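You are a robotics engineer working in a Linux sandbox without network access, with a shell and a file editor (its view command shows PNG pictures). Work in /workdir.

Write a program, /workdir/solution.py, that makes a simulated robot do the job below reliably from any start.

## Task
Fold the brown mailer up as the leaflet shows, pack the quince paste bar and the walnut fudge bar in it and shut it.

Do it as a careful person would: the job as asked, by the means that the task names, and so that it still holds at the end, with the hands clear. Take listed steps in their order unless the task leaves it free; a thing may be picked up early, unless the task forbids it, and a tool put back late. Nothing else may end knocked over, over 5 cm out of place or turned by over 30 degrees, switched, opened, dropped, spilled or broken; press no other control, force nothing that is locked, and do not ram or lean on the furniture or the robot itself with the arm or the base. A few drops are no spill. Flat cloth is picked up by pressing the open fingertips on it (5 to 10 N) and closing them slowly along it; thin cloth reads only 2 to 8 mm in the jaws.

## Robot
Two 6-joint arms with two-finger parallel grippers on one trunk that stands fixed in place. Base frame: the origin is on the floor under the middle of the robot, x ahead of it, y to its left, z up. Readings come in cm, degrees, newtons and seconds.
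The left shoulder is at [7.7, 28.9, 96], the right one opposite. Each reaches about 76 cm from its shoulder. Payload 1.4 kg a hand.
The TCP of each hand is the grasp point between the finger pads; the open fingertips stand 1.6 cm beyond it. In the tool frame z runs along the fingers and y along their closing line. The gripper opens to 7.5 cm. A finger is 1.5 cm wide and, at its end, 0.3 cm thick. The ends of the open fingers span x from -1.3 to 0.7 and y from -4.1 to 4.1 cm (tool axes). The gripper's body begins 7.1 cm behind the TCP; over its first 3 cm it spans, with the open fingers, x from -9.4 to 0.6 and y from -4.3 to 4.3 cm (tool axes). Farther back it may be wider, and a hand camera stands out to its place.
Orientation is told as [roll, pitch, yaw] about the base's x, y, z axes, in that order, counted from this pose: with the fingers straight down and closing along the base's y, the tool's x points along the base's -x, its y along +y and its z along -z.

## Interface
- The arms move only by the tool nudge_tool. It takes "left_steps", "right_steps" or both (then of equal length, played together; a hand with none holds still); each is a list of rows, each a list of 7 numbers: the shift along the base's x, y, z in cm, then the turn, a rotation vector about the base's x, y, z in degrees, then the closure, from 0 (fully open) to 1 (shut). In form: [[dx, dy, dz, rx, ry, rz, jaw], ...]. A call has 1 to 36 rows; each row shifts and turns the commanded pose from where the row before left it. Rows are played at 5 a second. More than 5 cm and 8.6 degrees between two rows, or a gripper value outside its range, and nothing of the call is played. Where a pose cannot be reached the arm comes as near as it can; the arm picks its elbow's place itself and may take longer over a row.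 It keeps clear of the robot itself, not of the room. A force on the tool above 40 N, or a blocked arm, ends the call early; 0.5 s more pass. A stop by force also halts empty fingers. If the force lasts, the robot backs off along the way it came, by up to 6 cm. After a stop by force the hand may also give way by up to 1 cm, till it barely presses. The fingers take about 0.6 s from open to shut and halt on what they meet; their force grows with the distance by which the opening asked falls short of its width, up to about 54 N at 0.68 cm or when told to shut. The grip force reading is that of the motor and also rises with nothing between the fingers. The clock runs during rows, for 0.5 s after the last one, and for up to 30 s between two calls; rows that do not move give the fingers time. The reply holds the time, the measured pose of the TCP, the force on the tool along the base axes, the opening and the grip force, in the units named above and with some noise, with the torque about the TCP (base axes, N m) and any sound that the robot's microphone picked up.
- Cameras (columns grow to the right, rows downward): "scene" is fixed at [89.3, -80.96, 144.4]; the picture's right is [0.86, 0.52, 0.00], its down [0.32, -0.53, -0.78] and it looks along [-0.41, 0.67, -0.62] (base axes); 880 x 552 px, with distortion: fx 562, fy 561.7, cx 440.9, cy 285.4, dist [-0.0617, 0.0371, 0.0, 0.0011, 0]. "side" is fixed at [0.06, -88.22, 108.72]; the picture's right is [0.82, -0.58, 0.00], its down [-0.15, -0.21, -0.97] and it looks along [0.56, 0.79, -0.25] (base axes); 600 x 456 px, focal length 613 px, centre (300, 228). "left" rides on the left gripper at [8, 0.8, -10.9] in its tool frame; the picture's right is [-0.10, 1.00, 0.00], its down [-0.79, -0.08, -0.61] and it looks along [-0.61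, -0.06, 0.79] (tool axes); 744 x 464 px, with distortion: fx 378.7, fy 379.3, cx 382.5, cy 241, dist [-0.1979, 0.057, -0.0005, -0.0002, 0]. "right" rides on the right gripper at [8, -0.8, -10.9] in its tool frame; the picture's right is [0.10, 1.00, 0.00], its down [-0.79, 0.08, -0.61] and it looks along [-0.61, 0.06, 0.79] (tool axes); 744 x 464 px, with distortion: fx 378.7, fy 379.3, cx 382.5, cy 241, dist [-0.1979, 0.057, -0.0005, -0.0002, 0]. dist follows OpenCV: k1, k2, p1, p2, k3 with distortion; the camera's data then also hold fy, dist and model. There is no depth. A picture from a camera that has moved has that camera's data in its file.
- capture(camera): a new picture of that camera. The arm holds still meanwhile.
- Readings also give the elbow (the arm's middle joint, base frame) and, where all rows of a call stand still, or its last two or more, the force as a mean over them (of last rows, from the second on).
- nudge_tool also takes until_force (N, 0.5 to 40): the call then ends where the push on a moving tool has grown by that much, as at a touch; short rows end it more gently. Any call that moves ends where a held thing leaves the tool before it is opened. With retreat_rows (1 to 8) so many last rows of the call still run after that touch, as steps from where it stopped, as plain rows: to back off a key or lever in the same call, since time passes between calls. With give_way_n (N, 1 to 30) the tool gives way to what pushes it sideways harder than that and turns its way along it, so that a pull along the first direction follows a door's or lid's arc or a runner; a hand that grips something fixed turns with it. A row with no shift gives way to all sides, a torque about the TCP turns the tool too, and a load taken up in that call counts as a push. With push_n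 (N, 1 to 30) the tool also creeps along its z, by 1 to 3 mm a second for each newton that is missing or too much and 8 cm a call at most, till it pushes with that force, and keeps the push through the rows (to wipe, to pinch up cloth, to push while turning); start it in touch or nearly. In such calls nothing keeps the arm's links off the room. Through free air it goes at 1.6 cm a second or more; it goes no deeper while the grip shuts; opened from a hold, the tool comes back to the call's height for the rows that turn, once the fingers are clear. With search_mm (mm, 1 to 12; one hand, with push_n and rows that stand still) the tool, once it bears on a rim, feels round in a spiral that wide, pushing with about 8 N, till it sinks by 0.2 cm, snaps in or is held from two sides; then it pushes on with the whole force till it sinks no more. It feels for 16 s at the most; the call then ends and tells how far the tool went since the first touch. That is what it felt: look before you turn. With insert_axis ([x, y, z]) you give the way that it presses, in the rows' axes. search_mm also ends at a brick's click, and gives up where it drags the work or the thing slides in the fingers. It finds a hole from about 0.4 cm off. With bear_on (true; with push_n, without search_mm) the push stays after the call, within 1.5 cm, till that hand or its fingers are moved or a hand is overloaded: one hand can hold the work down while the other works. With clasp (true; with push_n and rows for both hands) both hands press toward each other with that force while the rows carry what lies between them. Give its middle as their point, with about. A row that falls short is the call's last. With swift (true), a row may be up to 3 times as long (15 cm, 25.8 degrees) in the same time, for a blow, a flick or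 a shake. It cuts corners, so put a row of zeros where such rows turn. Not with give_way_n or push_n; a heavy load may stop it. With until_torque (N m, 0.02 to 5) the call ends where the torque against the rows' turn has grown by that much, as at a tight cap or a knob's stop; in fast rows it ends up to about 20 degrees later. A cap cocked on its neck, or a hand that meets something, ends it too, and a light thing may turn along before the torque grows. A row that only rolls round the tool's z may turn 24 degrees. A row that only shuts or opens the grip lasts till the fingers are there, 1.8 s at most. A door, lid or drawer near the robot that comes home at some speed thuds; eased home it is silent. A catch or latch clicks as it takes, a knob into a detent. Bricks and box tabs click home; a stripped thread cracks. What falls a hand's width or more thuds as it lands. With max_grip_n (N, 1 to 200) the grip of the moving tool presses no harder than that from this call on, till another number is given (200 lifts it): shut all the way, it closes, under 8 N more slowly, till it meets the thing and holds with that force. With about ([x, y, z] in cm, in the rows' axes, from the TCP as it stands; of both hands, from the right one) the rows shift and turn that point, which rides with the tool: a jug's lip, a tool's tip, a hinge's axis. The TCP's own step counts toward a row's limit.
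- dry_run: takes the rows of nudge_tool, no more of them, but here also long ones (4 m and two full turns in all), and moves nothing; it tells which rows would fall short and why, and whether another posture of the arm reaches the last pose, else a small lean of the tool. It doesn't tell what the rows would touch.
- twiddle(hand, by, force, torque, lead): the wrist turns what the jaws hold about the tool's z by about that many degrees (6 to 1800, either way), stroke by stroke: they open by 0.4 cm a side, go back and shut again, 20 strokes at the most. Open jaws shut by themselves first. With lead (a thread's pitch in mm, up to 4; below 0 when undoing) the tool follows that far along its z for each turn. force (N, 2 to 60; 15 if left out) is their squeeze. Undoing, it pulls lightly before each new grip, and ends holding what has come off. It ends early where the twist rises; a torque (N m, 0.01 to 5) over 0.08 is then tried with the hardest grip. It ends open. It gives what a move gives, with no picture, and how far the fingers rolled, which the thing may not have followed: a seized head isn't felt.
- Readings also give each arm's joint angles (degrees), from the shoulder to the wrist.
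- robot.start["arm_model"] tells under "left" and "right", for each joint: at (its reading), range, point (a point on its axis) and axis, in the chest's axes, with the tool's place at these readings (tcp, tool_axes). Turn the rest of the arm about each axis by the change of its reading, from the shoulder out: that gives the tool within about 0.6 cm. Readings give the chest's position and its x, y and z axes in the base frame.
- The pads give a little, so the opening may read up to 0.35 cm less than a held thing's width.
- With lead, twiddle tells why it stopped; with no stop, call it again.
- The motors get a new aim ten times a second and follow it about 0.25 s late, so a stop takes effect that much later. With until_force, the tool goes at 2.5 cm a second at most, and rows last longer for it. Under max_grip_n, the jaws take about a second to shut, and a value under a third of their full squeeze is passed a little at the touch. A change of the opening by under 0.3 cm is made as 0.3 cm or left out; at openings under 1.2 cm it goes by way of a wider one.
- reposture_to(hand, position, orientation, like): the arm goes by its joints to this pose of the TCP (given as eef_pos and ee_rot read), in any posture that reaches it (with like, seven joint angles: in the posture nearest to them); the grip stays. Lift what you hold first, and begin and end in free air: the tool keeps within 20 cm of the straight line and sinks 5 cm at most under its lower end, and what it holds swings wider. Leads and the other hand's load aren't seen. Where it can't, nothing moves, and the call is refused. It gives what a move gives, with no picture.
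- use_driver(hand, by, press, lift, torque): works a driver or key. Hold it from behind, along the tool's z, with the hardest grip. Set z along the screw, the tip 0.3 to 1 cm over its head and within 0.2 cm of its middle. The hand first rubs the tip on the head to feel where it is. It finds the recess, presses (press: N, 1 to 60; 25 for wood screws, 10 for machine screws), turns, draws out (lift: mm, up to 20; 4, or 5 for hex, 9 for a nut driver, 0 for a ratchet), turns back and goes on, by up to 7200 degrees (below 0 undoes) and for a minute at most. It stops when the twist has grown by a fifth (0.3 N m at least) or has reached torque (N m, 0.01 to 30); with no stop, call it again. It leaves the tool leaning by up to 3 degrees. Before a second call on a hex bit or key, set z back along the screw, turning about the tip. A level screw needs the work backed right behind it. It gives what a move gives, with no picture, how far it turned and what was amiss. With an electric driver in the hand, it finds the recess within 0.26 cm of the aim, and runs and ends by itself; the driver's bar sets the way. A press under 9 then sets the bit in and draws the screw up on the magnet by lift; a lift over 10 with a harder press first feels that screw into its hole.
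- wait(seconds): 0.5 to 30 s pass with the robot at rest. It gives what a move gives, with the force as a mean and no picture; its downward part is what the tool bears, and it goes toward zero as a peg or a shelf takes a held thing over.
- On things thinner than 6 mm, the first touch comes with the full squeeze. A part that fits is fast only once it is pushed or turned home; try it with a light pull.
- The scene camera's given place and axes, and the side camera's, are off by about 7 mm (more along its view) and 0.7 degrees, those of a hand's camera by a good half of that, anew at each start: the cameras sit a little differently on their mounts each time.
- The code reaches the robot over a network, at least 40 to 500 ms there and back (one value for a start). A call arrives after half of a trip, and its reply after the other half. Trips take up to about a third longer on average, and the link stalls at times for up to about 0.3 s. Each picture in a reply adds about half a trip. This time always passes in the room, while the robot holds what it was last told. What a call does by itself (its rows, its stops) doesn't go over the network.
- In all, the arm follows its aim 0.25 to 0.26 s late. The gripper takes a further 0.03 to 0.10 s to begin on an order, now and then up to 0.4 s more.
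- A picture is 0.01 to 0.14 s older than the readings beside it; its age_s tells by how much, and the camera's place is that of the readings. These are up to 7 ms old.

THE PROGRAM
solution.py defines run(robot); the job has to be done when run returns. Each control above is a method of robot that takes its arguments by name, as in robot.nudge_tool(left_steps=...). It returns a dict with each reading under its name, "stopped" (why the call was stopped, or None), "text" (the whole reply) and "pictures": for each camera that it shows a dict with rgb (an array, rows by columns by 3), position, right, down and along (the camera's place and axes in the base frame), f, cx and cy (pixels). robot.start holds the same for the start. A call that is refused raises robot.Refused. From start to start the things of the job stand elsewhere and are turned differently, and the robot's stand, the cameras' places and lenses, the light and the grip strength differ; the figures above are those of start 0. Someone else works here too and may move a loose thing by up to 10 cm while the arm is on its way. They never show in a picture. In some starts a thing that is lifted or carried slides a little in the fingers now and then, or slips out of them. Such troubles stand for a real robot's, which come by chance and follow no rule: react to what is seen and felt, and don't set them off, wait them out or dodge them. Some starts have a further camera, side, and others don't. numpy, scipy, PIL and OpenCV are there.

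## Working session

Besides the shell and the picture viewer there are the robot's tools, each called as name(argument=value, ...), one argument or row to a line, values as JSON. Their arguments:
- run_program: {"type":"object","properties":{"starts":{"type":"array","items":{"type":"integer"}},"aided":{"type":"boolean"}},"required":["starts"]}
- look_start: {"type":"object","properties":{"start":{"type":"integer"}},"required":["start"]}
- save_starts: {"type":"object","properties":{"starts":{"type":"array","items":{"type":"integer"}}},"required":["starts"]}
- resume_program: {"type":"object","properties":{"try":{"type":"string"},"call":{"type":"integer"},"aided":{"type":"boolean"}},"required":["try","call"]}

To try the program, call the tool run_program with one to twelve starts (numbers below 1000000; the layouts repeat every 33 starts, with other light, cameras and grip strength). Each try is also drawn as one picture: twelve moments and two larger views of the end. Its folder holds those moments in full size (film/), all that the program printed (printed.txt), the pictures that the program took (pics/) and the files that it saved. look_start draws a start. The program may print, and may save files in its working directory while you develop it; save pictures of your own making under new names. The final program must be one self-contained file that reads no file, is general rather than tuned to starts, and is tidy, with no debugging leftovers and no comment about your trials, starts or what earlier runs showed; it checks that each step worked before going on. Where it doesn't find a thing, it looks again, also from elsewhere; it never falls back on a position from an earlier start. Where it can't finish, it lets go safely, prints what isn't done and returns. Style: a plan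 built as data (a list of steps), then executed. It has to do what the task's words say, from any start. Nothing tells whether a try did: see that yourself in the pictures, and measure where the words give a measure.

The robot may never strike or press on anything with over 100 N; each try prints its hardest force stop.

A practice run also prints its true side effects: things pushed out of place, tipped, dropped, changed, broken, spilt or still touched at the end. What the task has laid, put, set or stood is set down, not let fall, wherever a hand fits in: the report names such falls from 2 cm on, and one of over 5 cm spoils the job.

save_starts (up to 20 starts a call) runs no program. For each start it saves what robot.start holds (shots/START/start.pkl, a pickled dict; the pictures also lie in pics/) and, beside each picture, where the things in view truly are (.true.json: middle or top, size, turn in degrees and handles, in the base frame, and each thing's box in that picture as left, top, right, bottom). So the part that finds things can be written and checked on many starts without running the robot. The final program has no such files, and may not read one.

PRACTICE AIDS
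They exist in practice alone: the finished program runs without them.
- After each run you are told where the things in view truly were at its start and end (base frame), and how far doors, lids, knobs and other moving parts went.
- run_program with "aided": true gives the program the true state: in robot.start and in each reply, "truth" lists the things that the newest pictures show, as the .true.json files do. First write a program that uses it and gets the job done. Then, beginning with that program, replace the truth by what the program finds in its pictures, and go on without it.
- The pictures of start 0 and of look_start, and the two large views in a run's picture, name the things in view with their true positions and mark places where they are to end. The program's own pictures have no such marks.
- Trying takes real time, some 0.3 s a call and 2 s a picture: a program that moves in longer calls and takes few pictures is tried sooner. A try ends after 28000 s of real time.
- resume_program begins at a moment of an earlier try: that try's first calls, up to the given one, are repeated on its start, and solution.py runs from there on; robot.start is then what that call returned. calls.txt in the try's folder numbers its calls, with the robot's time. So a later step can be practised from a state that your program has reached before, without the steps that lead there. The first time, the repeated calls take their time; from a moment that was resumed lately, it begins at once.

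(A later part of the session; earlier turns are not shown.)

```bash
cd /workdir && cat src/70_lid.py src/80_plan.py
```

```text
# ---------------------------------------------------------------- shutting the lid

def slanting(out, up, lean):
    """A tool that lies in a panel's plane and leans outward from `up`, its camera on the outer side."""
    along, across = -sin(lean) * out - cos(lean) * up, cos(lean) * out - sin(lean) * up
    return np.stack([across, np.cross(along, across), along], 1)


def tuck_grip(body, hand, tuck, lid, press=0.0, jaw=1):
    """The aim at which a hand pinches the tuck flap and presses down through the lid, so that the box stays put."""
    place = body.panel("tuck flap", {"tuck flap": max(tuck, 8 - lid), "lid": lid})
    tool = slanting(place[:3, 0] * SIDE[hand], place[:3, 1], 38)
    return Aim(carry(place, spot("tuck flap", 1.6, 0)), tool, jaw, -press * UP)


def pinch_tuck(body, hand):
    angles = body.belief.angle("tuck flap"), body.belief.angle("lid")
    first = tuck_grip(body, hand, *angles, jaw=0.4)
    body.travel({hand: withdrawn(first, 6).moved(body.way(SIDE[hand] * 10, 0, 0))})
    body.move({hand: [withdrawn(first, 6), first]}, pace=1.5)
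    body.move({hand: tuck_grip(body, hand, *angles)}, rest=4, max_grip_n=20)


def release_tuck(body, hand, tuck, lid):
    body.move({hand: [tuck_grip(body, hand, tuck, lid), tuck_grip(body, hand, tuck, lid, jaw=0.6)]}, pace=0.5, rest=2)
    clear = withdrawn(body.arms[hand].aim, 7)
    body.move({hand: [clear, clear.moved(body.way(SIDE[hand] * 15, -4, 0))]})
    body.belief.guess("tuck flap", tuck, 8)
    body.belief.guess("lid", lid, 8)


def fold_wing(body, hand):
    """Sweep a wing forward and squeeze it against the lid, so far that it springs back to square."""
    name, holder, place = f"{hand} wing", OTHER[hand], body.panel("lid", {"lid": 0})
    tool = slanting(place[:3, 0] * SIDE[hand], place[:3, 1], 60) @ turn(180 * UP)

    def fork(now, share, opening=None):
        point, opening = vec(SIDE[hand] * 12.3, 18.4, -0.2), opening or 2.3 + 4.1 * sin(np.clip(now, -20, 90))
        push = pressing(body, name, {name: now, "lid": 0}, point, tool)
        return replace(push, jaw=closure(opening), at=pad(tool, place[:3, 2], opening), force=push.force * share)

    pinch_tuck(body, holder)
    body.move({holder: tuck_grip(body, holder, 0, 0, 8)}, pace=0.5)
    start = min(body.belief.angle(name) - 25, 60)
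    first = fork(start, 0)
    body.travel({hand: withdrawn(first, 4.5)})
    body.move({hand: first})
    sweep = [fork(now, 0.6) for now in np.linspace(start + 35, 128, 6)]
    body.trace({hand: sweep + [fork(138, 0.5, 3.8), fork(150, 0.3, 2.3)]}, rest=1)
    body.wait(5)
    body.move({hand: [fork(130, 0.2, 4.5), fork(100, 0), fork(70, 0)]}, pace=0.8)
    body.move({hand: body.arms[hand].aim.moved(body.way(SIDE[hand] * 12, 0, 3))})
    release_tuck(body, holder, 0, 0)
    body.belief.guess(name, 90, 8)


def crease_tuck(body, hand="right"):
    """Bend the tuck flap forward past square."""
    pinch_tuck(body, hand)
    steps = np.linspace((body.belief.angle("tuck flap"), -3), (95, -15), 26)
    body.belief.guess("tuck flap", 45, 15)
    body.move({hand: [tuck_grip(body, hand, *step, 5.5) for step in steps]}, pace=0.5)
    body.wait(2.5)
    body.move({hand: tuck_grip(body, hand, 75, -8, 4)}, pace=0.5)
    release_tuck(body, hand, 52, 0)


def crease_lid(body, hand="right"):
    """Take the lid forward by its tuck flap, till its wings are in the box."""
    pinch_tuck(body, hand)
    body.trace({hand: [tuck_grip(body, hand, *step, 3) for step in ((48, 12), (45, 22), (42, 29), (38, 35))]}, rest=2)
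    body.wait(3)
    body.move({hand: tuck_grip(body, hand, 43, 26)}, pace=0.5)
    release_tuck(body, hand, 48, 16)


def back_box(body, hand):
    """Set a finger against the middle of the back wall, nudging the box a little to be sure of the touch."""
    out, back = body.way(SIDE[hand], 0, 0), body.way(0, 1, 0)
    tool = turn(UP * 11 * SIDE[hand]) @ turn(body.way(-8, 0, 0)) @ leaning(45, out, -out)
    touch = Aim(body.at(-SIDE[hand] * 1.5, 6.3, 4.6), tool, 1)
    body.travel({hand: touch.moved(14 * out + 2 * back + 2 * UP)})
    body.move({hand: [touch.moved(3 * out + 2.2 * back + UP), touch.moved(2 * back)]})
    body.move({hand: touch}, pace=0.4, rest=2)


def tuck_in(body, opening=3.7):
    """With one finger on the tuck flap and one on the lid, steer the flap inside the front wall and shut the lid."""
    hand = hand_toward(body.way(0, -1, 0))
    back_box(body, OTHER[hand])
    body.look(shift=1, yaw=4)
    out, arm, backer = body.way(SIDE[hand], 0, 0), body.arms[hand], body.arms[OTHER[hand]]
    backing = replace(backer.aim, point=backer.tip())

    def tool_for(lid):
        return turn(body.way(max(lid - 34, 12), 0, 0)) @ leaning(18, out, out)

    def fork(now, lid):
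        angles = {"tuck flap": now, "lid": lid}
        push = pressing(body, "tuck flap", angles, spot("tuck flap", 3.3, 0, 0.35), tool_for(lid))
        return replace(push, jaw=closure(opening), at=pad(push.axes, body.way(0, -1, 0), opening),
                       force=push.force * np.interp(now, (55, 105), (0, 1)))

    def cap(lid, push, opening=6.5):
        place, tool = body.panel("lid", {"lid": lid}), tool_for(min(lid, 70))
        return Aim(carry(place, spot("lid", 8.2, 0, 0.35)), tool, closure(opening), push * place[:3, 2],
                   pad(tool, UP, opening))

    first = fork(body.belief.angle("tuck flap") - 15, body.belief.angle("lid"))
    body.travel({hand: withdrawn(first, 4)})
    body.move({hand: first}, pace=1.5)
    forks = [fork(*step) for step in ((54, 26), (59, 37), (67, 45), (80, 47), (95, 49), (107, 51), (112, 52),
                                      (112, 58), (111, 64), (109, 70), (109, 70))]
    body.trace({hand: forks, backer.name: [backing.moved(0, -0.7 * level(aim.force)) for aim in forks]}, rest=1)
    body.move({hand: [cap(71, 2, opening), cap(72, 2)], backer.name: [backing, backing.moved(body.way(0, 1, 0))]},
              pace=0.5)
    body.move({hand: [cap(80, 3), cap(90, 4), cap(92, 10)]}, pace=0.5, rest=25)
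    home = arm.tip(arm.aim.at)[2] < arm.aim.point[2] + 0.9
    for name, angle in (("lid", 91 if home else 65), ("tuck flap", 88 if home else 100)):
        body.belief.guess(name, angle, 1.5 if home else 12)
    ease_off(body, {hand: 8 * UP, backer.name: -8 * backing.axes[:, 2]})
    body.belief.loosen(1, 4)


# ---------------------------------------------------------------- the plan

def folded(least, *creases):
    return lambda body: min(map(body.belief.angle, creases)) >= least


def noted(what):
    return lambda body: what in body.done


def placed(goal, leeway):
    return lambda body: (abs(gap_to(body, goal(body))) < leeway).all()


@dataclass
class Step:
    goal: str
    action: Callable
    check: Callable
    tries: int = 3
    needs: "Step" = None        # a step that is carried out again before each try, if its check no longer holds


IN_PLACE = Step("put the mailer back in its place", turn_by_front_wall, placed(lambda body: FACING, (2, 2.8, 6)))

PLAN = [
    Step("find the mailer", survey, noted("survey"), 2),
    *(Step(f"clear the {bar.name} out of the way", partial(clear_bar, bar=bar), partial(out_of_the_way, bar=bar), 5)
      for bar in (QUINCE, FUDGE)),
    Step("lay the blank crosswise", slide_blank, placed(crosswise, (1.8, 2.5, 7)), 10),
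    Step("raise the front wall", raise_front_wall, folded(50, "front wall"), 4),
    Step("raise the back wall", raise_back_wall, folded(52, "back wall"), 4),
    Step("stand both walls upright", squeeze_walls, folded(78, "front wall", "back wall")),
    Step("turn the mailer to face the robot", turn_by_front_wall, placed(lambda body: FACING, (1.5, 2.5, 5)), 5),
    *(Step(f"fold the {hand} ears in", partial(fold_ears, hand=hand),
           folded(EAR_FOLDED, f"{hand} front ear", f"{hand} back ear"), 3, IN_PLACE) for hand in HANDS),
    *(Step(f"fold and lock the {hand} side wall", partial(fold_side, hand=hand), noted(f"{hand} lock"), 4, IN_PLACE)
      for hand in reversed(HANDS)),
    *(Step(f"pack the {bar.name}", partial(pack_bar, bar=bar), noted(bar), 4, IN_PLACE) for bar in (QUINCE, FUDGE)),
    *(Step(f"fold the {hand} wing", partial(fold_wing, hand=hand), folded(82, f"{hand} wing"), 3, IN_PLACE)
      for hand in HANDS),
    Step("fold the tuck flap", crease_tuck, folded(38, "tuck flap"), 3, IN_PLACE),
    Step("tip the lid forward", crease_lid, folded(9, "lid")),
    Step("shut the lid", tuck_in, folded(85, "lid")),
]


def let_go(body):
    """Take the push off both hands, set down what they carry, open their jaws and draw them out."""
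    for hand, arm in body.arms.items():
        free = Aim(arm.tip(), arm.true_pose()[:3, :3], arm.jaw)
        with suppress(Trouble, body.robot.Refused):
            body.move({hand: free}, rest=2)
            if arm.jaw == 1 and arm.opening > 3:
                body.move({hand: free.moved((TABLE + 0.3 - free.point[2]) * UP)}, pace=0.5, until_force=6)
    for hand, arm in body.arms.items():
        free = Aim(arm.tip(), arm.true_pose()[:3, :3], 0.8 if arm.opening < 0.5 else 0)
        with suppress(Trouble, body.robot.Refused):
            body.move({hand: free}, rest=3)
            body.move({hand: withdrawn(free, 10)})


def carry_out(body, step):
    """Try a step, and stand back and look after each try, till its check holds."""
    for _ in range(step.tries):
        if step.check(body):
            break
        if step.needs:
            carry_out(body, step.needs)
        try:
            step.action(body)
        except (Trouble, body.robot.Refused) as trouble:
            print(f"{step.goal}: {trouble}")
            let_go(body)
        stand_back(body)
    return step.check(body)


def run(robot):
    body = Body(robot)
    for number, step in enumerate(PLAN):
        try:
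            if carry_out(body, step):
                continue
        except (Trouble, robot.Refused) as trouble:
            print(f"{step.goal}: {trouble}")
            let_go(body)
        print("Not done:", "; ".join(step.goal for step in PLAN[number:]))
        return
    print("The mailer is folded, packed and shut.")
```

```bash
cd /workdir && cat src/10_base.py src/20_mailer.py src/30_arm.py
```

```text
"""Fold the brown mailer, pack the two bars in it and shut it.

Lengths are in cm, angles in degrees, forces in N. The mailer's own axes are u (to its right), v (toward its lid)
and z (up from the table). A filter fits a hinged model of the mailer to its outline in the pictures and learns
the errors of the arms and cameras along with it. PLAN, at the end, lists the steps and the check on each.
"""
import re
from contextlib import suppress
from copy import copy
from dataclasses import dataclass, field, replace
from functools import partial
from itertools import product
from typing import Callable

import cv2
import numpy as np
from scipy.ndimage import map_coordinates
from scipy.spatial.transform import Rotation

TABLE = 74.0
HANDS = ("left", "right")
SIDE = {"left": -1, "right": 1}
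OTHER = {"left": "right", "right": "left"}
UP = np.array([0.0, 0.0, 1.0])


class Trouble(Exception):
    """A step did not go as it should."""


class OutOfReach(Trouble):
    """A move was not begun, because a hand cannot follow it."""


# ---------------------------------------------------------------- geometry

def vec(*values):
    return np.array(values, float)


def unit(vector):
    return vector / (np.linalg.norm(vector, axis=-1, keepdims=True) + 1e-12)


def sin(degrees):
    return np.sin(np.radians(degrees))


def cos(degrees):
    return np.cos(np.radians(degrees))


def turn(vector):
    return cv2.Rodrigues(np.radians(np.asarray(vector, float)))[0]


def turn_between(first, second):
    return Rotation.from_matrix(second @ first.T).as_rotvec(degrees=True)


def pose(position, axes):
    matrix = np.eye(4)
    matrix[:3, :3], matrix[:3, 3] = axes, position
    return matrix


def swing(pivot, vector):
    """The motion that turns about a point."""
    axes = turn(vector)
    return pose(pivot - axes @ pivot, axes)


def shifted(error):
    """The motion by a shift and a turn, given as six numbers."""
    return pose(error[:3], turn(error[3:6]))


def carry(matrix, points):
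    return np.asarray(points, float) @ matrix[:3, :3].T + matrix[:3, 3]


def squared(axes):
    left, _, right = np.linalg.svd(np.asarray(axes, float))
    return left @ right


def wrap(degrees):
    return (degrees + 180) % 360 - 180


def fill(mask, pixels):
    cv2.fillPoly(mask, [np.round(pixels * 4).astype(np.int32)], 1, shift=2)


# ---------------------------------------------------------------- the mailer

BOARD = 0.3
CREASE_STIFFNESS = 0.028        # N cm per degree, for each cm of crease


def both_halves(half):
    return half + [(-u, v) for u, v in reversed(half)]


@dataclass
class Panel:
    """A piece of the flat blank, hinged to its parent along u or v; `out` points away from the hinge."""
    parent: str
    hinge: float
    out: tuple
    corners: list

    def __post_init__(self):
        self.out = vec(*self.out, 0)
        self.axis = np.cross(self.out, UP)
        self.pivot = self.out * self.hinge + UP * BOARD / 2
        corners = np.array([(u, v, BOARD / 2) for u, v in self.corners])
        if np.cross(corners, np.roll(corners, -1, 0))[:, 2].sum() < 0:
            corners = corners[::-1]
        outward = corners @ self.out
        self.reach = outward.max() - self.hinge
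        self.stiffness = CREASE_STIFFNESS * np.ptp(corners[outward < outward.min() + 0.01] @ self.axis)
        rim, along = [], []
        for a, b in zip(corners, np.roll(corners, -1, 0)):
            count = max(1, round(np.linalg.norm(b - a) / 0.45))
            rim += [a + (b - a) * (i + 0.5) / count for i in range(count)]
            along += [unit(b - a)] * count
        self.rim, self.along = np.array(rim), np.array(along)
        self.shape = np.zeros((600, 600), np.uint8)
        fill(self.shape, 10 * corners[:, :2] + 300)

    def hides(self, eyes, points):
        """Whether the panel lies between eyes and points, both given as if the blank lay flat."""
        near, far = eyes[..., 2:] - BOARD / 2, points[..., 2:] - BOARD / 2
        crossing = points + (eyes - points) * far / (far - near)
        column, row = np.moveaxis(np.clip(10 * crossing[..., :2] + 300, 0, 599).astype(int), -1, 0)
        return ((near * far < 0) & (abs(far) > 0.2))[..., 0] & (self.shape[row, column] > 0)


def blank():
    panels = {
        "floor": Panel(None, 0, (0, 1), both_halves([(9.32, -5.65), (9.32, 5.65)])),
        "front wall": Panel("floor", 5.65, (0, -1), both_halves(
            [(0.3, -10.75), (0.85, -11.15), (1.07, -11.78), (9, -11.78), (9, -5.65)])),
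        "back wall": Panel("floor", 5.65, (0, 1), both_halves([(9, 5.65), (9, 11.76)])),
        "lid": Panel("back wall", 11.76, (0, 1), both_halves([(8.22, 11.76), (8.22, 22.7)])),
        "tuck flap": Panel("lid", 22.7, (0, 1), both_halves(
            [(7.72, 22.7), (7.72, 26.2), (7.44, 27.2), (6.7, 27.93), (5.72, 28.22)])),
    }
    ear = [(9, 5.97), (13.9, 5.97), (14.2, 6.25), (14.2, 10.03), (11.75, 11.39), (9, 11.59)]
    inner = [(16.1, 5.39), (22, 5.1), (22, 4.05), (22.27, 3.85), (22.27, 2.1), (22, 1.9)]
    wing = [(8.22, 12), (9.4, 12.36), (10.6, 13.1), (12.05, 14.72), (13.38, 16.75), (13.38, 20.3), (8.22, 22.1)]
    for side, s in SIDE.items():
        for name, parent, hinge, corners in (
                ("front ear", "front wall", 9, [(u, -v) for u, v in ear]),
                ("back ear", "back wall", 9, ear),
                ("outer wall", "floor", 9.32, [(9.32, -5.8), (15.42, -5.8), (15.42, 5.8), (9.32, 5.8)]),
                ("wall top", f"{side} outer wall", 15.42, [(15.42, -5.42), (16.1, -5.4), (16.1, 5.4), (15.42, 5.42)]),
                ("inner wall", f"{side} wall top", 16.1, inner + [(u, -v) for u, v in reversed(inner)]),
                ("wing", "lid", 8.22, wing)):
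            panels[f"{side} {name}"] = Panel(parent, hinge, (s, 0), [(s * u, v) for u, v in corners])
    return panels


PANELS = blank()
CREASES = list(PANELS)[1:]


def panel_poses(place, angles):
    """Where each panel is carried to, for the mailer at (x, y, yaw) with these crease angles."""
    poses = {"floor": pose((place[0], place[1], TABLE), turn(UP * place[2]))}
    for name, angle in zip(CREASES, angles):
        panel = PANELS[name]
        poses[name] = poses[panel.parent] @ swing(panel.pivot, panel.axis * angle)
    return poses


def hangs_on(name):
    """The creases between the floor and this panel."""
    return [] if name == "floor" else [name] + hangs_on(PANELS[name].parent)


def is_card(point):
    """Whether a point of the flat blank's plane lies on the blank or close by it."""
    return any(cv2.pointPolygonTest(panel.rim[:, :2].astype(np.float32), tuple(point[:2]), True) > -0.8
               for panel in PANELS.values())


# ---------------------------------------------------------------- the arms

TIP = vec(0, 0, 1.6)
CAMERA = vec(8, 0, -10.9)
FULL_OPENING = 7.5
FINGERS_DOWN = np.diag([-1.0, 1.0, -1.0])
JOINTS = [0, 1, 3, 4, 5, 6]
STIFFNESS = vec(80, 80, 80, 10, 10, 10)             # N m per radian
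STRENGTH = vec(11.5, 11.5, 11.5, 2.8, 2.8, 2.8)     # N m
FLEX = 0.07                                         # the links' share in a joint's give, which its reading misses
FRICTION = vec(0.25, 0.6, 0.55, 0.5, 0.35, 0.3)     # degrees by which a joint trails its command
BALL = unit(np.array(list(product((-1, 0, 1), repeat=3)), float))
# An arm's flaws: joint offsets, its foot's shift and turn, its camera's shift and turn.
FLAW_SPREAD = vec(1.5, 1.5, 1.5, 3, 3, 3, 1, 0.7, 0.5, 0.4, 0.4, 0.4, 0.3, 0.3, 0.3, 0.4, 0.4, 0.4)


def closure(opening):
    return 1 - opening / FULL_OPENING


def block(xs, ys, zs):
    return np.array(list(product(xs, ys, zs)), float)


def hand_parts(opening):
    """The fingers, the gripper's body, the wrist and the camera, each given by its corners in the tool's axes."""
    blade = [(0.7, 0, 1.6), (0.7, 0.3, 1.6), (-0.7, 0, 1.6), (-0.7, 0.3, 1.6), (-4.5, 0, -2), (-4.5, 1.2, -2)]
    finger = np.vstack([blade, block((0.9, -9), (0, 2.5), (-4.7, -6.5))]) + (0, opening / 2, 0)
    return [finger, finger * (1, -1, 1), block((0.9, -9.4), (-4.5, 4.5), (-6, -9)),
            block((-1.3, -7.3), (-3, 3), (-9, -24)), block((-1, 10), (-1.8, 1.8), (-9.5, -13.5))]


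class Arm:
    """One arm: its kinematics, its last readings and its last command."""

    def __init__(self, name, start):
        model, chest = start["arm_model"][name], np.array(start["chest position"])
        self.name = name
        self.zero = np.array(model["at"])[JOINTS]
        self.limits = np.array(model["range"])[JOINTS].T
        self.points = np.array(model["point"])[JOINTS] + chest
        self.axes = unit(np.array(model["axis"])[JOINTS])
        self.tool = pose(np.array(model["tcp"]) + chest, squared(np.array(model["tool_axes"]).T))
        self.flaws, self.asked = np.zeros(len(FLAW_SPREAD)), np.array(start[f"{name}_joint angles"])[JOINTS]
        self.read(start)
        self.jaw = round(closure(self.opening), 2)
        self.command, self.asked = self.reading, self.joints
        self.aim_here()

    def read(self, reply):
        tilt = Rotation.from_euler("xyz", reply[f"{self.name}_ee_rot"], degrees=True).as_matrix()
        joints = np.array(reply[f"{self.name}_joint angles"])[JOINTS]
        self.joints = joints - FLEX * (self.asked - joints)
        self.flex = self.chain(self.joints)[0] @ np.linalg.inv(self.chain(joints)[0])
        self.reading = self.flex @ pose(reply[f"{self.name}_eef_pos"], tilt @ FINGERS_DOWN)
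        self.opening = reply[f"{self.name}_width"]
        self.force = np.array(reply[f"{self.name}_ft_force"])

    def aim_here(self):
        self.goal, self.lead = self.joints, np.zeros(6)
        self.aim = Aim(self.tip(), self.true_pose()[:3, :3], self.jaw)

    def chain(self, joints):
        """The tool's pose, and a point on each joint's axis with that axis."""
        motion, points, axes = np.eye(4), [], []
        for point, axis, angle in zip(self.points, self.axes, joints - self.zero):
            points.append(motion[:3, :3] @ point + motion[:3, 3])
            axes.append(motion[:3, :3] @ axis)
            motion = motion @ swing(point, axis * angle)
        return motion @ self.tool, np.array(points), np.array(axes)

    def foot(self, flaws):
        return pose(flaws[6:9], np.eye(3)) @ swing(self.points[0], flaws[9:12])

    def correction(self, joints, flaws):
        """The motion from where the tool is read to where it is."""
        return self.foot(flaws) @ self.chain(joints + flaws[:6])[0] @ np.linalg.inv(self.chain(joints)[0])

    def true_pose(self):
        return self.correction(self.joints, self.flaws) @ self.reading

    def tip(self, at=TIP):
        return carry(self.true_pose(), at)

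    def parts(self, whole):
        """Points on the hand's convex parts and, for the whole arm, on its links."""
        shares, tool = np.linspace(0, 1, 6)[:, None, None, None], self.true_pose()
        parts = [carry(tool, (part[:, None] * shares + part * (1 - shares)).reshape(-1, 3))
                 for part in hand_parts(self.opening)]
        points = self.chain(self.joints + self.flaws[:6])[1]
        links = [(np.linspace(a, b, 4)[:, None] + 4.8 * BALL).reshape(-1, 3) for a, b in zip(points[:4], points[1:])]
        return parts + links if whole else parts[:3]

    def solve(self, aim, joints):
        """The joint readings that bring the tool truly to an aim, and by how far they miss it.

        Where the joints do not allow all, the tool's point is kept rather than its stance: 1 cm counts as 14 degrees.
        """
        target, (low, high) = np.linalg.inv(self.foot(self.flaws)) @ aim.pose(), self.limits + [[2], [-2]]
        for _ in range(40):
            tool, points, axes = self.chain(joints + self.flaws[:6])
            here = carry(tool, aim.at)
            gap = np.r_[carry(target, aim.at) - here, turn_between(tool[:3, :3], target[:3, :3]) / 14]
            slope = np.vstack([np.radians(np.cross(axes, here - points).T), axes.T / 14])
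            slope *= np.where(gap @ slope > 0, joints < high, joints > low)
            step = np.linalg.solve(slope.T @ slope + 1e-4 * np.eye(6), gap @ slope)
            if abs(step).max() < 0.01:
                break
            joints = np.clip(joints + step * min(1, 20 / abs(step).max()), low, high)
        return joints, np.linalg.norm(gap)

    def posture(self, aim):
        """Like solve, but from an easy posture that faces the aim."""
        x, y, _ = carry(aim.pose(), (0, 0, -18)) - self.points[0]
        easy = vec(self.zero[0], 15, 85, 50, 90, 0)
        now = self.chain(easy)[0][:3, 3] - self.points[0]
        easy[0] += self.axes[0, 2] * np.degrees(np.arctan2(y, x) - np.arctan2(now[1], now[0]))
        for share in (1 / 3, 2 / 3, 1):
            tool = self.chain(easy + self.flaws[:6])[0]
            easy, miss = self.solve(Aim(carry(tool, TIP), tool[:3, :3], 0).toward(aim, share), easy)
        return easy, miss

    def command_for(self, aim):
        """The joint angles to ask for, to take the arm on to an aim: they lead it by its friction and give."""
        goal, miss = self.solve(aim, self.goal)
        if miss > 1.5:
            raise OutOfReach(f"the {self.name} hand cannot reach {np.round(aim.point, 1)}")
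        self.lead = np.clip(self.lead + 2 * (goal - self.goal), -FRICTION, FRICTION)
        self.goal = goal
        tool, points, axes = self.chain(goal)
        torque = np.cross(axes, carry(tool, aim.at) - points) @ aim.force / 100
        torque /= max(1, abs(torque / STRENGTH).max())
        return np.clip(goal + self.lead + (1 + FLEX) * np.degrees(torque / STIFFNESS), *self.limits + [[1], [-1]])


@dataclass
class Aim:
    """Where a point of the tool is to be, how the tool stands, the jaws' closure and the push at that point."""
    point: np.ndarray
    axes: np.ndarray
    jaw: float
    force: np.ndarray = field(default_factory=lambda: np.zeros(3))
    at: np.ndarray = field(default_factory=TIP.copy)

    def pose(self):
        return pose(self.point - self.axes @ self.at, self.axes)

    def toward(self, other, share):
        def mix(a, b):
            return a + (b - a) * share
        return Aim(mix(carry(self.pose(), other.at), other.point),
                   turn(turn_between(self.axes, other.axes) * share) @ self.axes,
                   mix(self.jaw, other.jaw), mix(self.force, other.force), other.at)

    def moved(self, shift, force=(0, 0, 0)):
        return replace(self, point=self.point + shift, force=vec(*force))
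```

```bash
cd /workdir && cat src/50_body.py src/55_looking.py
```

```text
# ---------------------------------------------------------------- moving

class Body:
    """The robot with what it believes: moves the hands to true poses and takes pictures."""

    def __init__(self, robot):
        self.robot = robot
        self.arms = {name: Arm(name, robot.start) for name in HANDS}
        self.belief = Belief(self.arms)
        self.sounds, self.pictures = [], []
        self.depth = None               # how far from the robot the blank is to be folded
        self.bars = {}                  # each bar's place as last seen
        self.done = set()               # what was heard or felt to be done

    def read(self, reply):
        for arm in self.arms.values():
            arm.read(reply)
        self.sounds.append(reply.get("heard", ""))

    def heard(self, sound):
        return sound in "".join(self.sounds)

    def wait(self, seconds):
        self.read(self.robot.wait(seconds=seconds))

    def picture(self, camera):
        reply = self.robot.capture(camera=camera)
        self.sounds.append(reply.get("heard", ""))
        return Picture(camera, reply["pictures"][camera], self.belief)

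    def look(self, *cameras, shift=0.6, yaw=2.0):
        """Fit the belief to new pictures, searching if the mailer is not where it was. Gives how far it moved."""
        belief, before = self.belief, self.belief.place.copy()
        self.pictures = [self.picture(camera) for camera in ("scene",) + (cameras or HANDS)]
        belief.loosen(shift, yaw)
        if not belief.learn(self.pictures):
            belief.find(self.pictures, (14, 14, 45), (2, 2, 9))
            if not belief.learn(self.pictures):
                belief.reset(Belief.PLACE, before, (2, 2, 5))
                raise Trouble("the mailer is not to be seen")
        return np.linalg.norm((belief.place - before) * (1, 1, 0.2))

    def regain(self):
        """A stop or a row that falls short shifts the robot's command: set it anew. The hands must be in free air."""
        for arm in self.arms.values():
            if np.linalg.norm(arm.tip(arm.aim.at) - arm.aim.point) > 0.6:
                tilt = Rotation.from_matrix(arm.command[:3, :3] @ FINGERS_DOWN).as_euler("xyz", degrees=True)
                self.read(self.robot.reposture_to(hand=arm.name, position=arm.command[:3, 3].tolist(),
                                                  orientation=tilt.tolist(), like=np.insert(arm.asked, 2, 0).tolist()))

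    def reaches(self, routes, margin=2.5):
        for hand, route in routes.items():
            arm = self.arms[hand]
            joints = arm.posture(route[0])[0]
            for aim in route:
                joints, miss = arm.solve(aim, joints)
                ahead, _, height = carry(aim.pose(), CAMERA)
                cramped = ahead < np.interp(height, (85, 90), (20, 17))     # the camera would meet the trunk
                if miss > 0.05 or abs(joints - arm.limits).min() < margin or cramped:
                    return False
        return True

    def travel(self, aims, pace=3.5, rest=0):
        """Go through free air, turning the tools the way round that their wrists allow; straight, where that can be."""
        def route(arm, aim, straight):
            last, vias = arm.posture(aim)[0], []
            for share in np.linspace(0, 1, 5 if straight else 9)[1:-1]:
                joints = arm.goal + (last - arm.goal) * share
                tool = arm.foot(arm.flaws) @ arm.chain(joints + arm.flaws[:6])[0]
                via = replace(arm.aim.toward(aim, share), axes=tool[:3, :3])
                joints, miss = arm.solve(via, joints)
                if not straight or miss > 0.1 or abs(joints - arm.limits).min() < 6:
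                    via = replace(via, point=carry(tool, via.at))
                vias.append(via)
            return vias + [aim]

        try:
            self.move({hand: route(self.arms[hand], aim, True) for hand, aim in aims.items()}, pace, rest)
        except OutOfReach:
            self.move({hand: route(self.arms[hand], aim, False) for hand, aim in aims.items()}, pace, rest)

    def move(self, routes, pace=2.0, rest=0, **options):
        """Take hands through their aims in step with each other, by `pace` cm a row, and slow down at the end."""
        routes = {hand: [route] if isinstance(route, Aim) else route for hand, route in routes.items()}
        arms = [self.arms[hand] for hand in routes]
        saved = [(arm.aim, arm.goal, arm.lead) for arm in arms]
        commands, legs = [], list(zip(*routes.values()))
        try:
            for number, leg in enumerate(legs, 1):
                count = max(rows_between(arm.aim, aim, pace) for arm, aim in zip(arms, leg))
                shares = np.arange(1, count + 1) / count
                for share in np.r_[shares[:-1], 1 - 0.25 / count, 1] if number == len(legs) else shares:
                    aims = [arm.aim.toward(aim, share) for arm, aim in zip(arms, leg)]
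                    commands.append([(arm.command_for(aim), aim.jaw) for arm, aim in zip(arms, aims)])
                for arm, aim in zip(arms, leg):
                    arm.aim = aim
        except OutOfReach:
            for arm, state in zip(arms, saved):
                arm.aim, arm.goal, arm.lead = state
            raise
        self.play(arms, commands + commands[-1:] * rest, **options)

    def set_jaws(self, hand, opening):
        """Ask for an opening in one step: on something thin, how far it falls short of its width sets the squeeze."""
        arm = self.arms[hand]
        arm.aim = replace(arm.aim, jaw=closure(opening))
        self.play([arm], [[(arm.asked, arm.aim.jaw)]] * 4, max_grip_n=200)

    def play(self, arms, commands, **options):
        """Send the hands' commands as rows, in as few calls as they fit in."""
        rows, states = {f"{arm.name}_steps": [] for arm in arms}, []
        for command in commands:
            goals = [arm.chain(joints)[0] for arm, (joints, _) in zip(arms, command)]
            steps = [np.r_[goal[:3, 3] - arm.command[:3, 3], turn_between(arm.command[:3, :3], goal[:3, :3])]
                     for arm, goal in zip(arms, goals)]
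            parts = 1 + int(max(max(np.linalg.norm(step[:3]) / 4.9, np.linalg.norm(step[3:]) / 8.4) for step in steps))
            for arm, step, goal, (joints, jaw) in zip(arms, steps, goals, command):
                arm.command, arm.asked, arm.jaw = goal, joints, float(np.clip(jaw, 0, 1))
                rows[f"{arm.name}_steps"] += [[*(step / parts).tolist(), arm.jaw]] * parts
            states += [[(arm.command, arm.asked) for arm in arms]] * parts
        played, missed = 0, 0
        while played < len(states):
            reply = self.robot.nudge_tool(**{key: own[played:played + 36] for key, own in rows.items()}, **options)
            short = next((reply[key] for key in reply if "out of reach" in key), "")
            last_row = re.search(r"row (\d+).*short by ([\d.]+)", short)
            played += int(last_row[1]) if last_row else 36
            missed += float(last_row[2]) if last_row else 0
            if reply["stopped"] or missed > 1.5:
                self.take_stop(reply, {} if reply["stopped"] else dict(zip(arms, states[played - 1])))
                if "held thing left" in str(reply["stopped"]):
                    return
                raise Trouble(f"the move was cut short ({reply['stopped'] or short})")
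            self.read(reply)

    def take_stop(self, reply, short_row):
        """A row that falls short stays the command; after any other stop, both hands' commands are where they are."""
        for arm in short_row or self.arms.values():
            arm.asked = short_row[arm][1] if short_row else np.array(reply[f"{arm.name}_joint angles"])[JOINTS]
            arm.read(reply)
            arm.command = short_row[arm][0] if short_row else arm.reading
            arm.aim_here()
        self.read(reply)

    def trace(self, routes, pace=0.5, rest=0, leeway=4.0, most=(4, 4, 2.5)):
        """Push hands from aim to aim, and after each aim make up for what they fell short of it, up to `most`."""
        leads = {hand: np.zeros(3) for hand in routes}
        for aims in zip(*routes.values()):
            self.move({hand: aim.moved(leads[hand], aim.force) for hand, aim in zip(routes, aims)}, pace, rest)
            for hand, aim in zip(routes, aims):
                miss = aim.point - self.arms[hand].tip(aim.at)
                if np.linalg.norm(miss) > leeway:
                    raise Trouble(f"the {hand} hand has strayed from its way")
                leads[hand] = np.clip(leads[hand] + 0.8 * miss, -vec(*most), most)

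    def at(self, u, v, z):
        """A point given in the mailer's axes."""
        return carry(self.belief.poses()["floor"], (u, v, z))

    def way(self, u, v, z):
        """A direction given in the mailer's axes."""
        return turn(UP * self.belief.place[2]) @ vec(u, v, z)

    def panel(self, name, angles=()):
        """A panel's pose, with some creases at other angles than they are believed to be."""
        return panel_poses(self.belief.place, [dict(angles).get(c, self.belief.angle(c)) for c in CREASES])[name]

    def local(self, point):
        return carry(np.linalg.inv(self.belief.poses()["floor"]), point)


def rows_between(first, second, pace):
    distance = np.linalg.norm(carry(first.pose(), second.at) - second.point)
    twist = np.linalg.norm(turn_between(first.axes, second.axes))
    return int(np.ceil(max(distance / pace, twist / 7, np.linalg.norm(second.force - first.force) / 4,
                           abs(second.jaw - first.jaw) * 3, 0.1)))


def leaning(lean, toward, camera):
    """A tool that leans from upright toward one level direction, with its camera toward another."""
    upright = np.stack([unit(camera), np.cross(-UP, unit(camera)), -UP], 1)
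    return turn(np.cross(UP, unit(toward)) * lean) @ upright


def bearing(degrees):
    return vec(cos(degrees), sin(degrees), 0)


def pad(axes, toward, opening=FULL_OPENING):
    """The inner corner of the fingertip that lies toward a direction, in the tool's axes."""
    return TIP + (0, np.sign(axes[:, 1] @ toward) * opening / 2, 0)


def level(vector):
    return vector * (1, 1, 0)


def withdrawn(aim, distance):
    return aim.moved(-distance * aim.axes[:, 2])


def viewpoint(target, direction, distance, rise):
    """The aim at which a hand's camera sees a target, clear of the open fingers, from this direction and rise."""
    tool = leaning(70 - rise, direction, direction)
    return Aim(target + distance * (cos(rise) * direction + sin(rise) * UP) + tool @ (TIP - CAMERA), tool, 0)


# ---------------------------------------------------------------- looking round

VIEWS = ((115, 45, 42), (135, 44, 52), (85, 38, 50))        # bearing, distance and rise of the hands' cameras


def watching(body, hand, side, distance, rise):
    """The aim from which a hand's camera overlooks the mailer."""
    middle, way = np.clip(body.at(0, 0, 3), (40, -10, 0), (47, 10, 100)), bearing(-SIDE[hand] * side)
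    return viewpoint(middle + 4 * way, way, distance, rise)


def stand_back(body):
    """Take both hands clear of the mailer and look at it, from one side after another till it is seen."""
    for view in VIEWS:
        with suppress(Trouble):
            body.travel({hand: watching(body, hand, *view) for hand in HANDS}, rest=1)
            body.regain()
            return body.look()
    raise Trouble("the mailer is not to be seen")


def survey(body):
    """Find the flat blank on the table, and from close views of it learn the errors of the arms and cameras."""
    belief = body.belief
    for side, distance, rise in VIEWS:
        body.travel({hand: viewpoint(vec(44, 0, TABLE), bearing(-SIDE[hand] * side), distance + 7, rise)
                     for hand in HANDS}, rest=1)
        pictures = [body.picture(camera) for camera in ("scene",) + HANDS]
        belief.reset(Belief.PLACE, (43, 0, 0), 1)
        belief.find(pictures, (21, 30, 180), (3, 3, 10))
        if belief.learn(pictures):
            break
    else:
        raise Trouble("the mailer is not to be seen")
    body.depth = np.clip(belief.place[0] - 3, 38, 43)
    middle = np.clip(body.at(0, 6, 0), (38, -4, 0), (46, 4, 100))
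    for x, y, z, lean, toward, camera in ((-4, 15, 14, 5, 0, 180), (-2, 12, 10, 40, 90, 180), (2, 14, 9, 30, 160, 200),
                                          (0, 16, 15, 15, 90, 100), (-3, 13, 9, 35, 100, 110)):
        body.travel({hand: Aim(middle + (x, -s * y, z), leaning(lean, bearing(-s * toward), bearing(-s * camera)), 0)
                     for hand, s in SIDE.items()}, rest=2)
        pictures = [body.picture(hand) for hand in HANDS]
        for picture in pictures:
            belief.see_fingertips(picture)
        if not belief.learn(pictures):
            body.look()
    body.done.add("survey")
```

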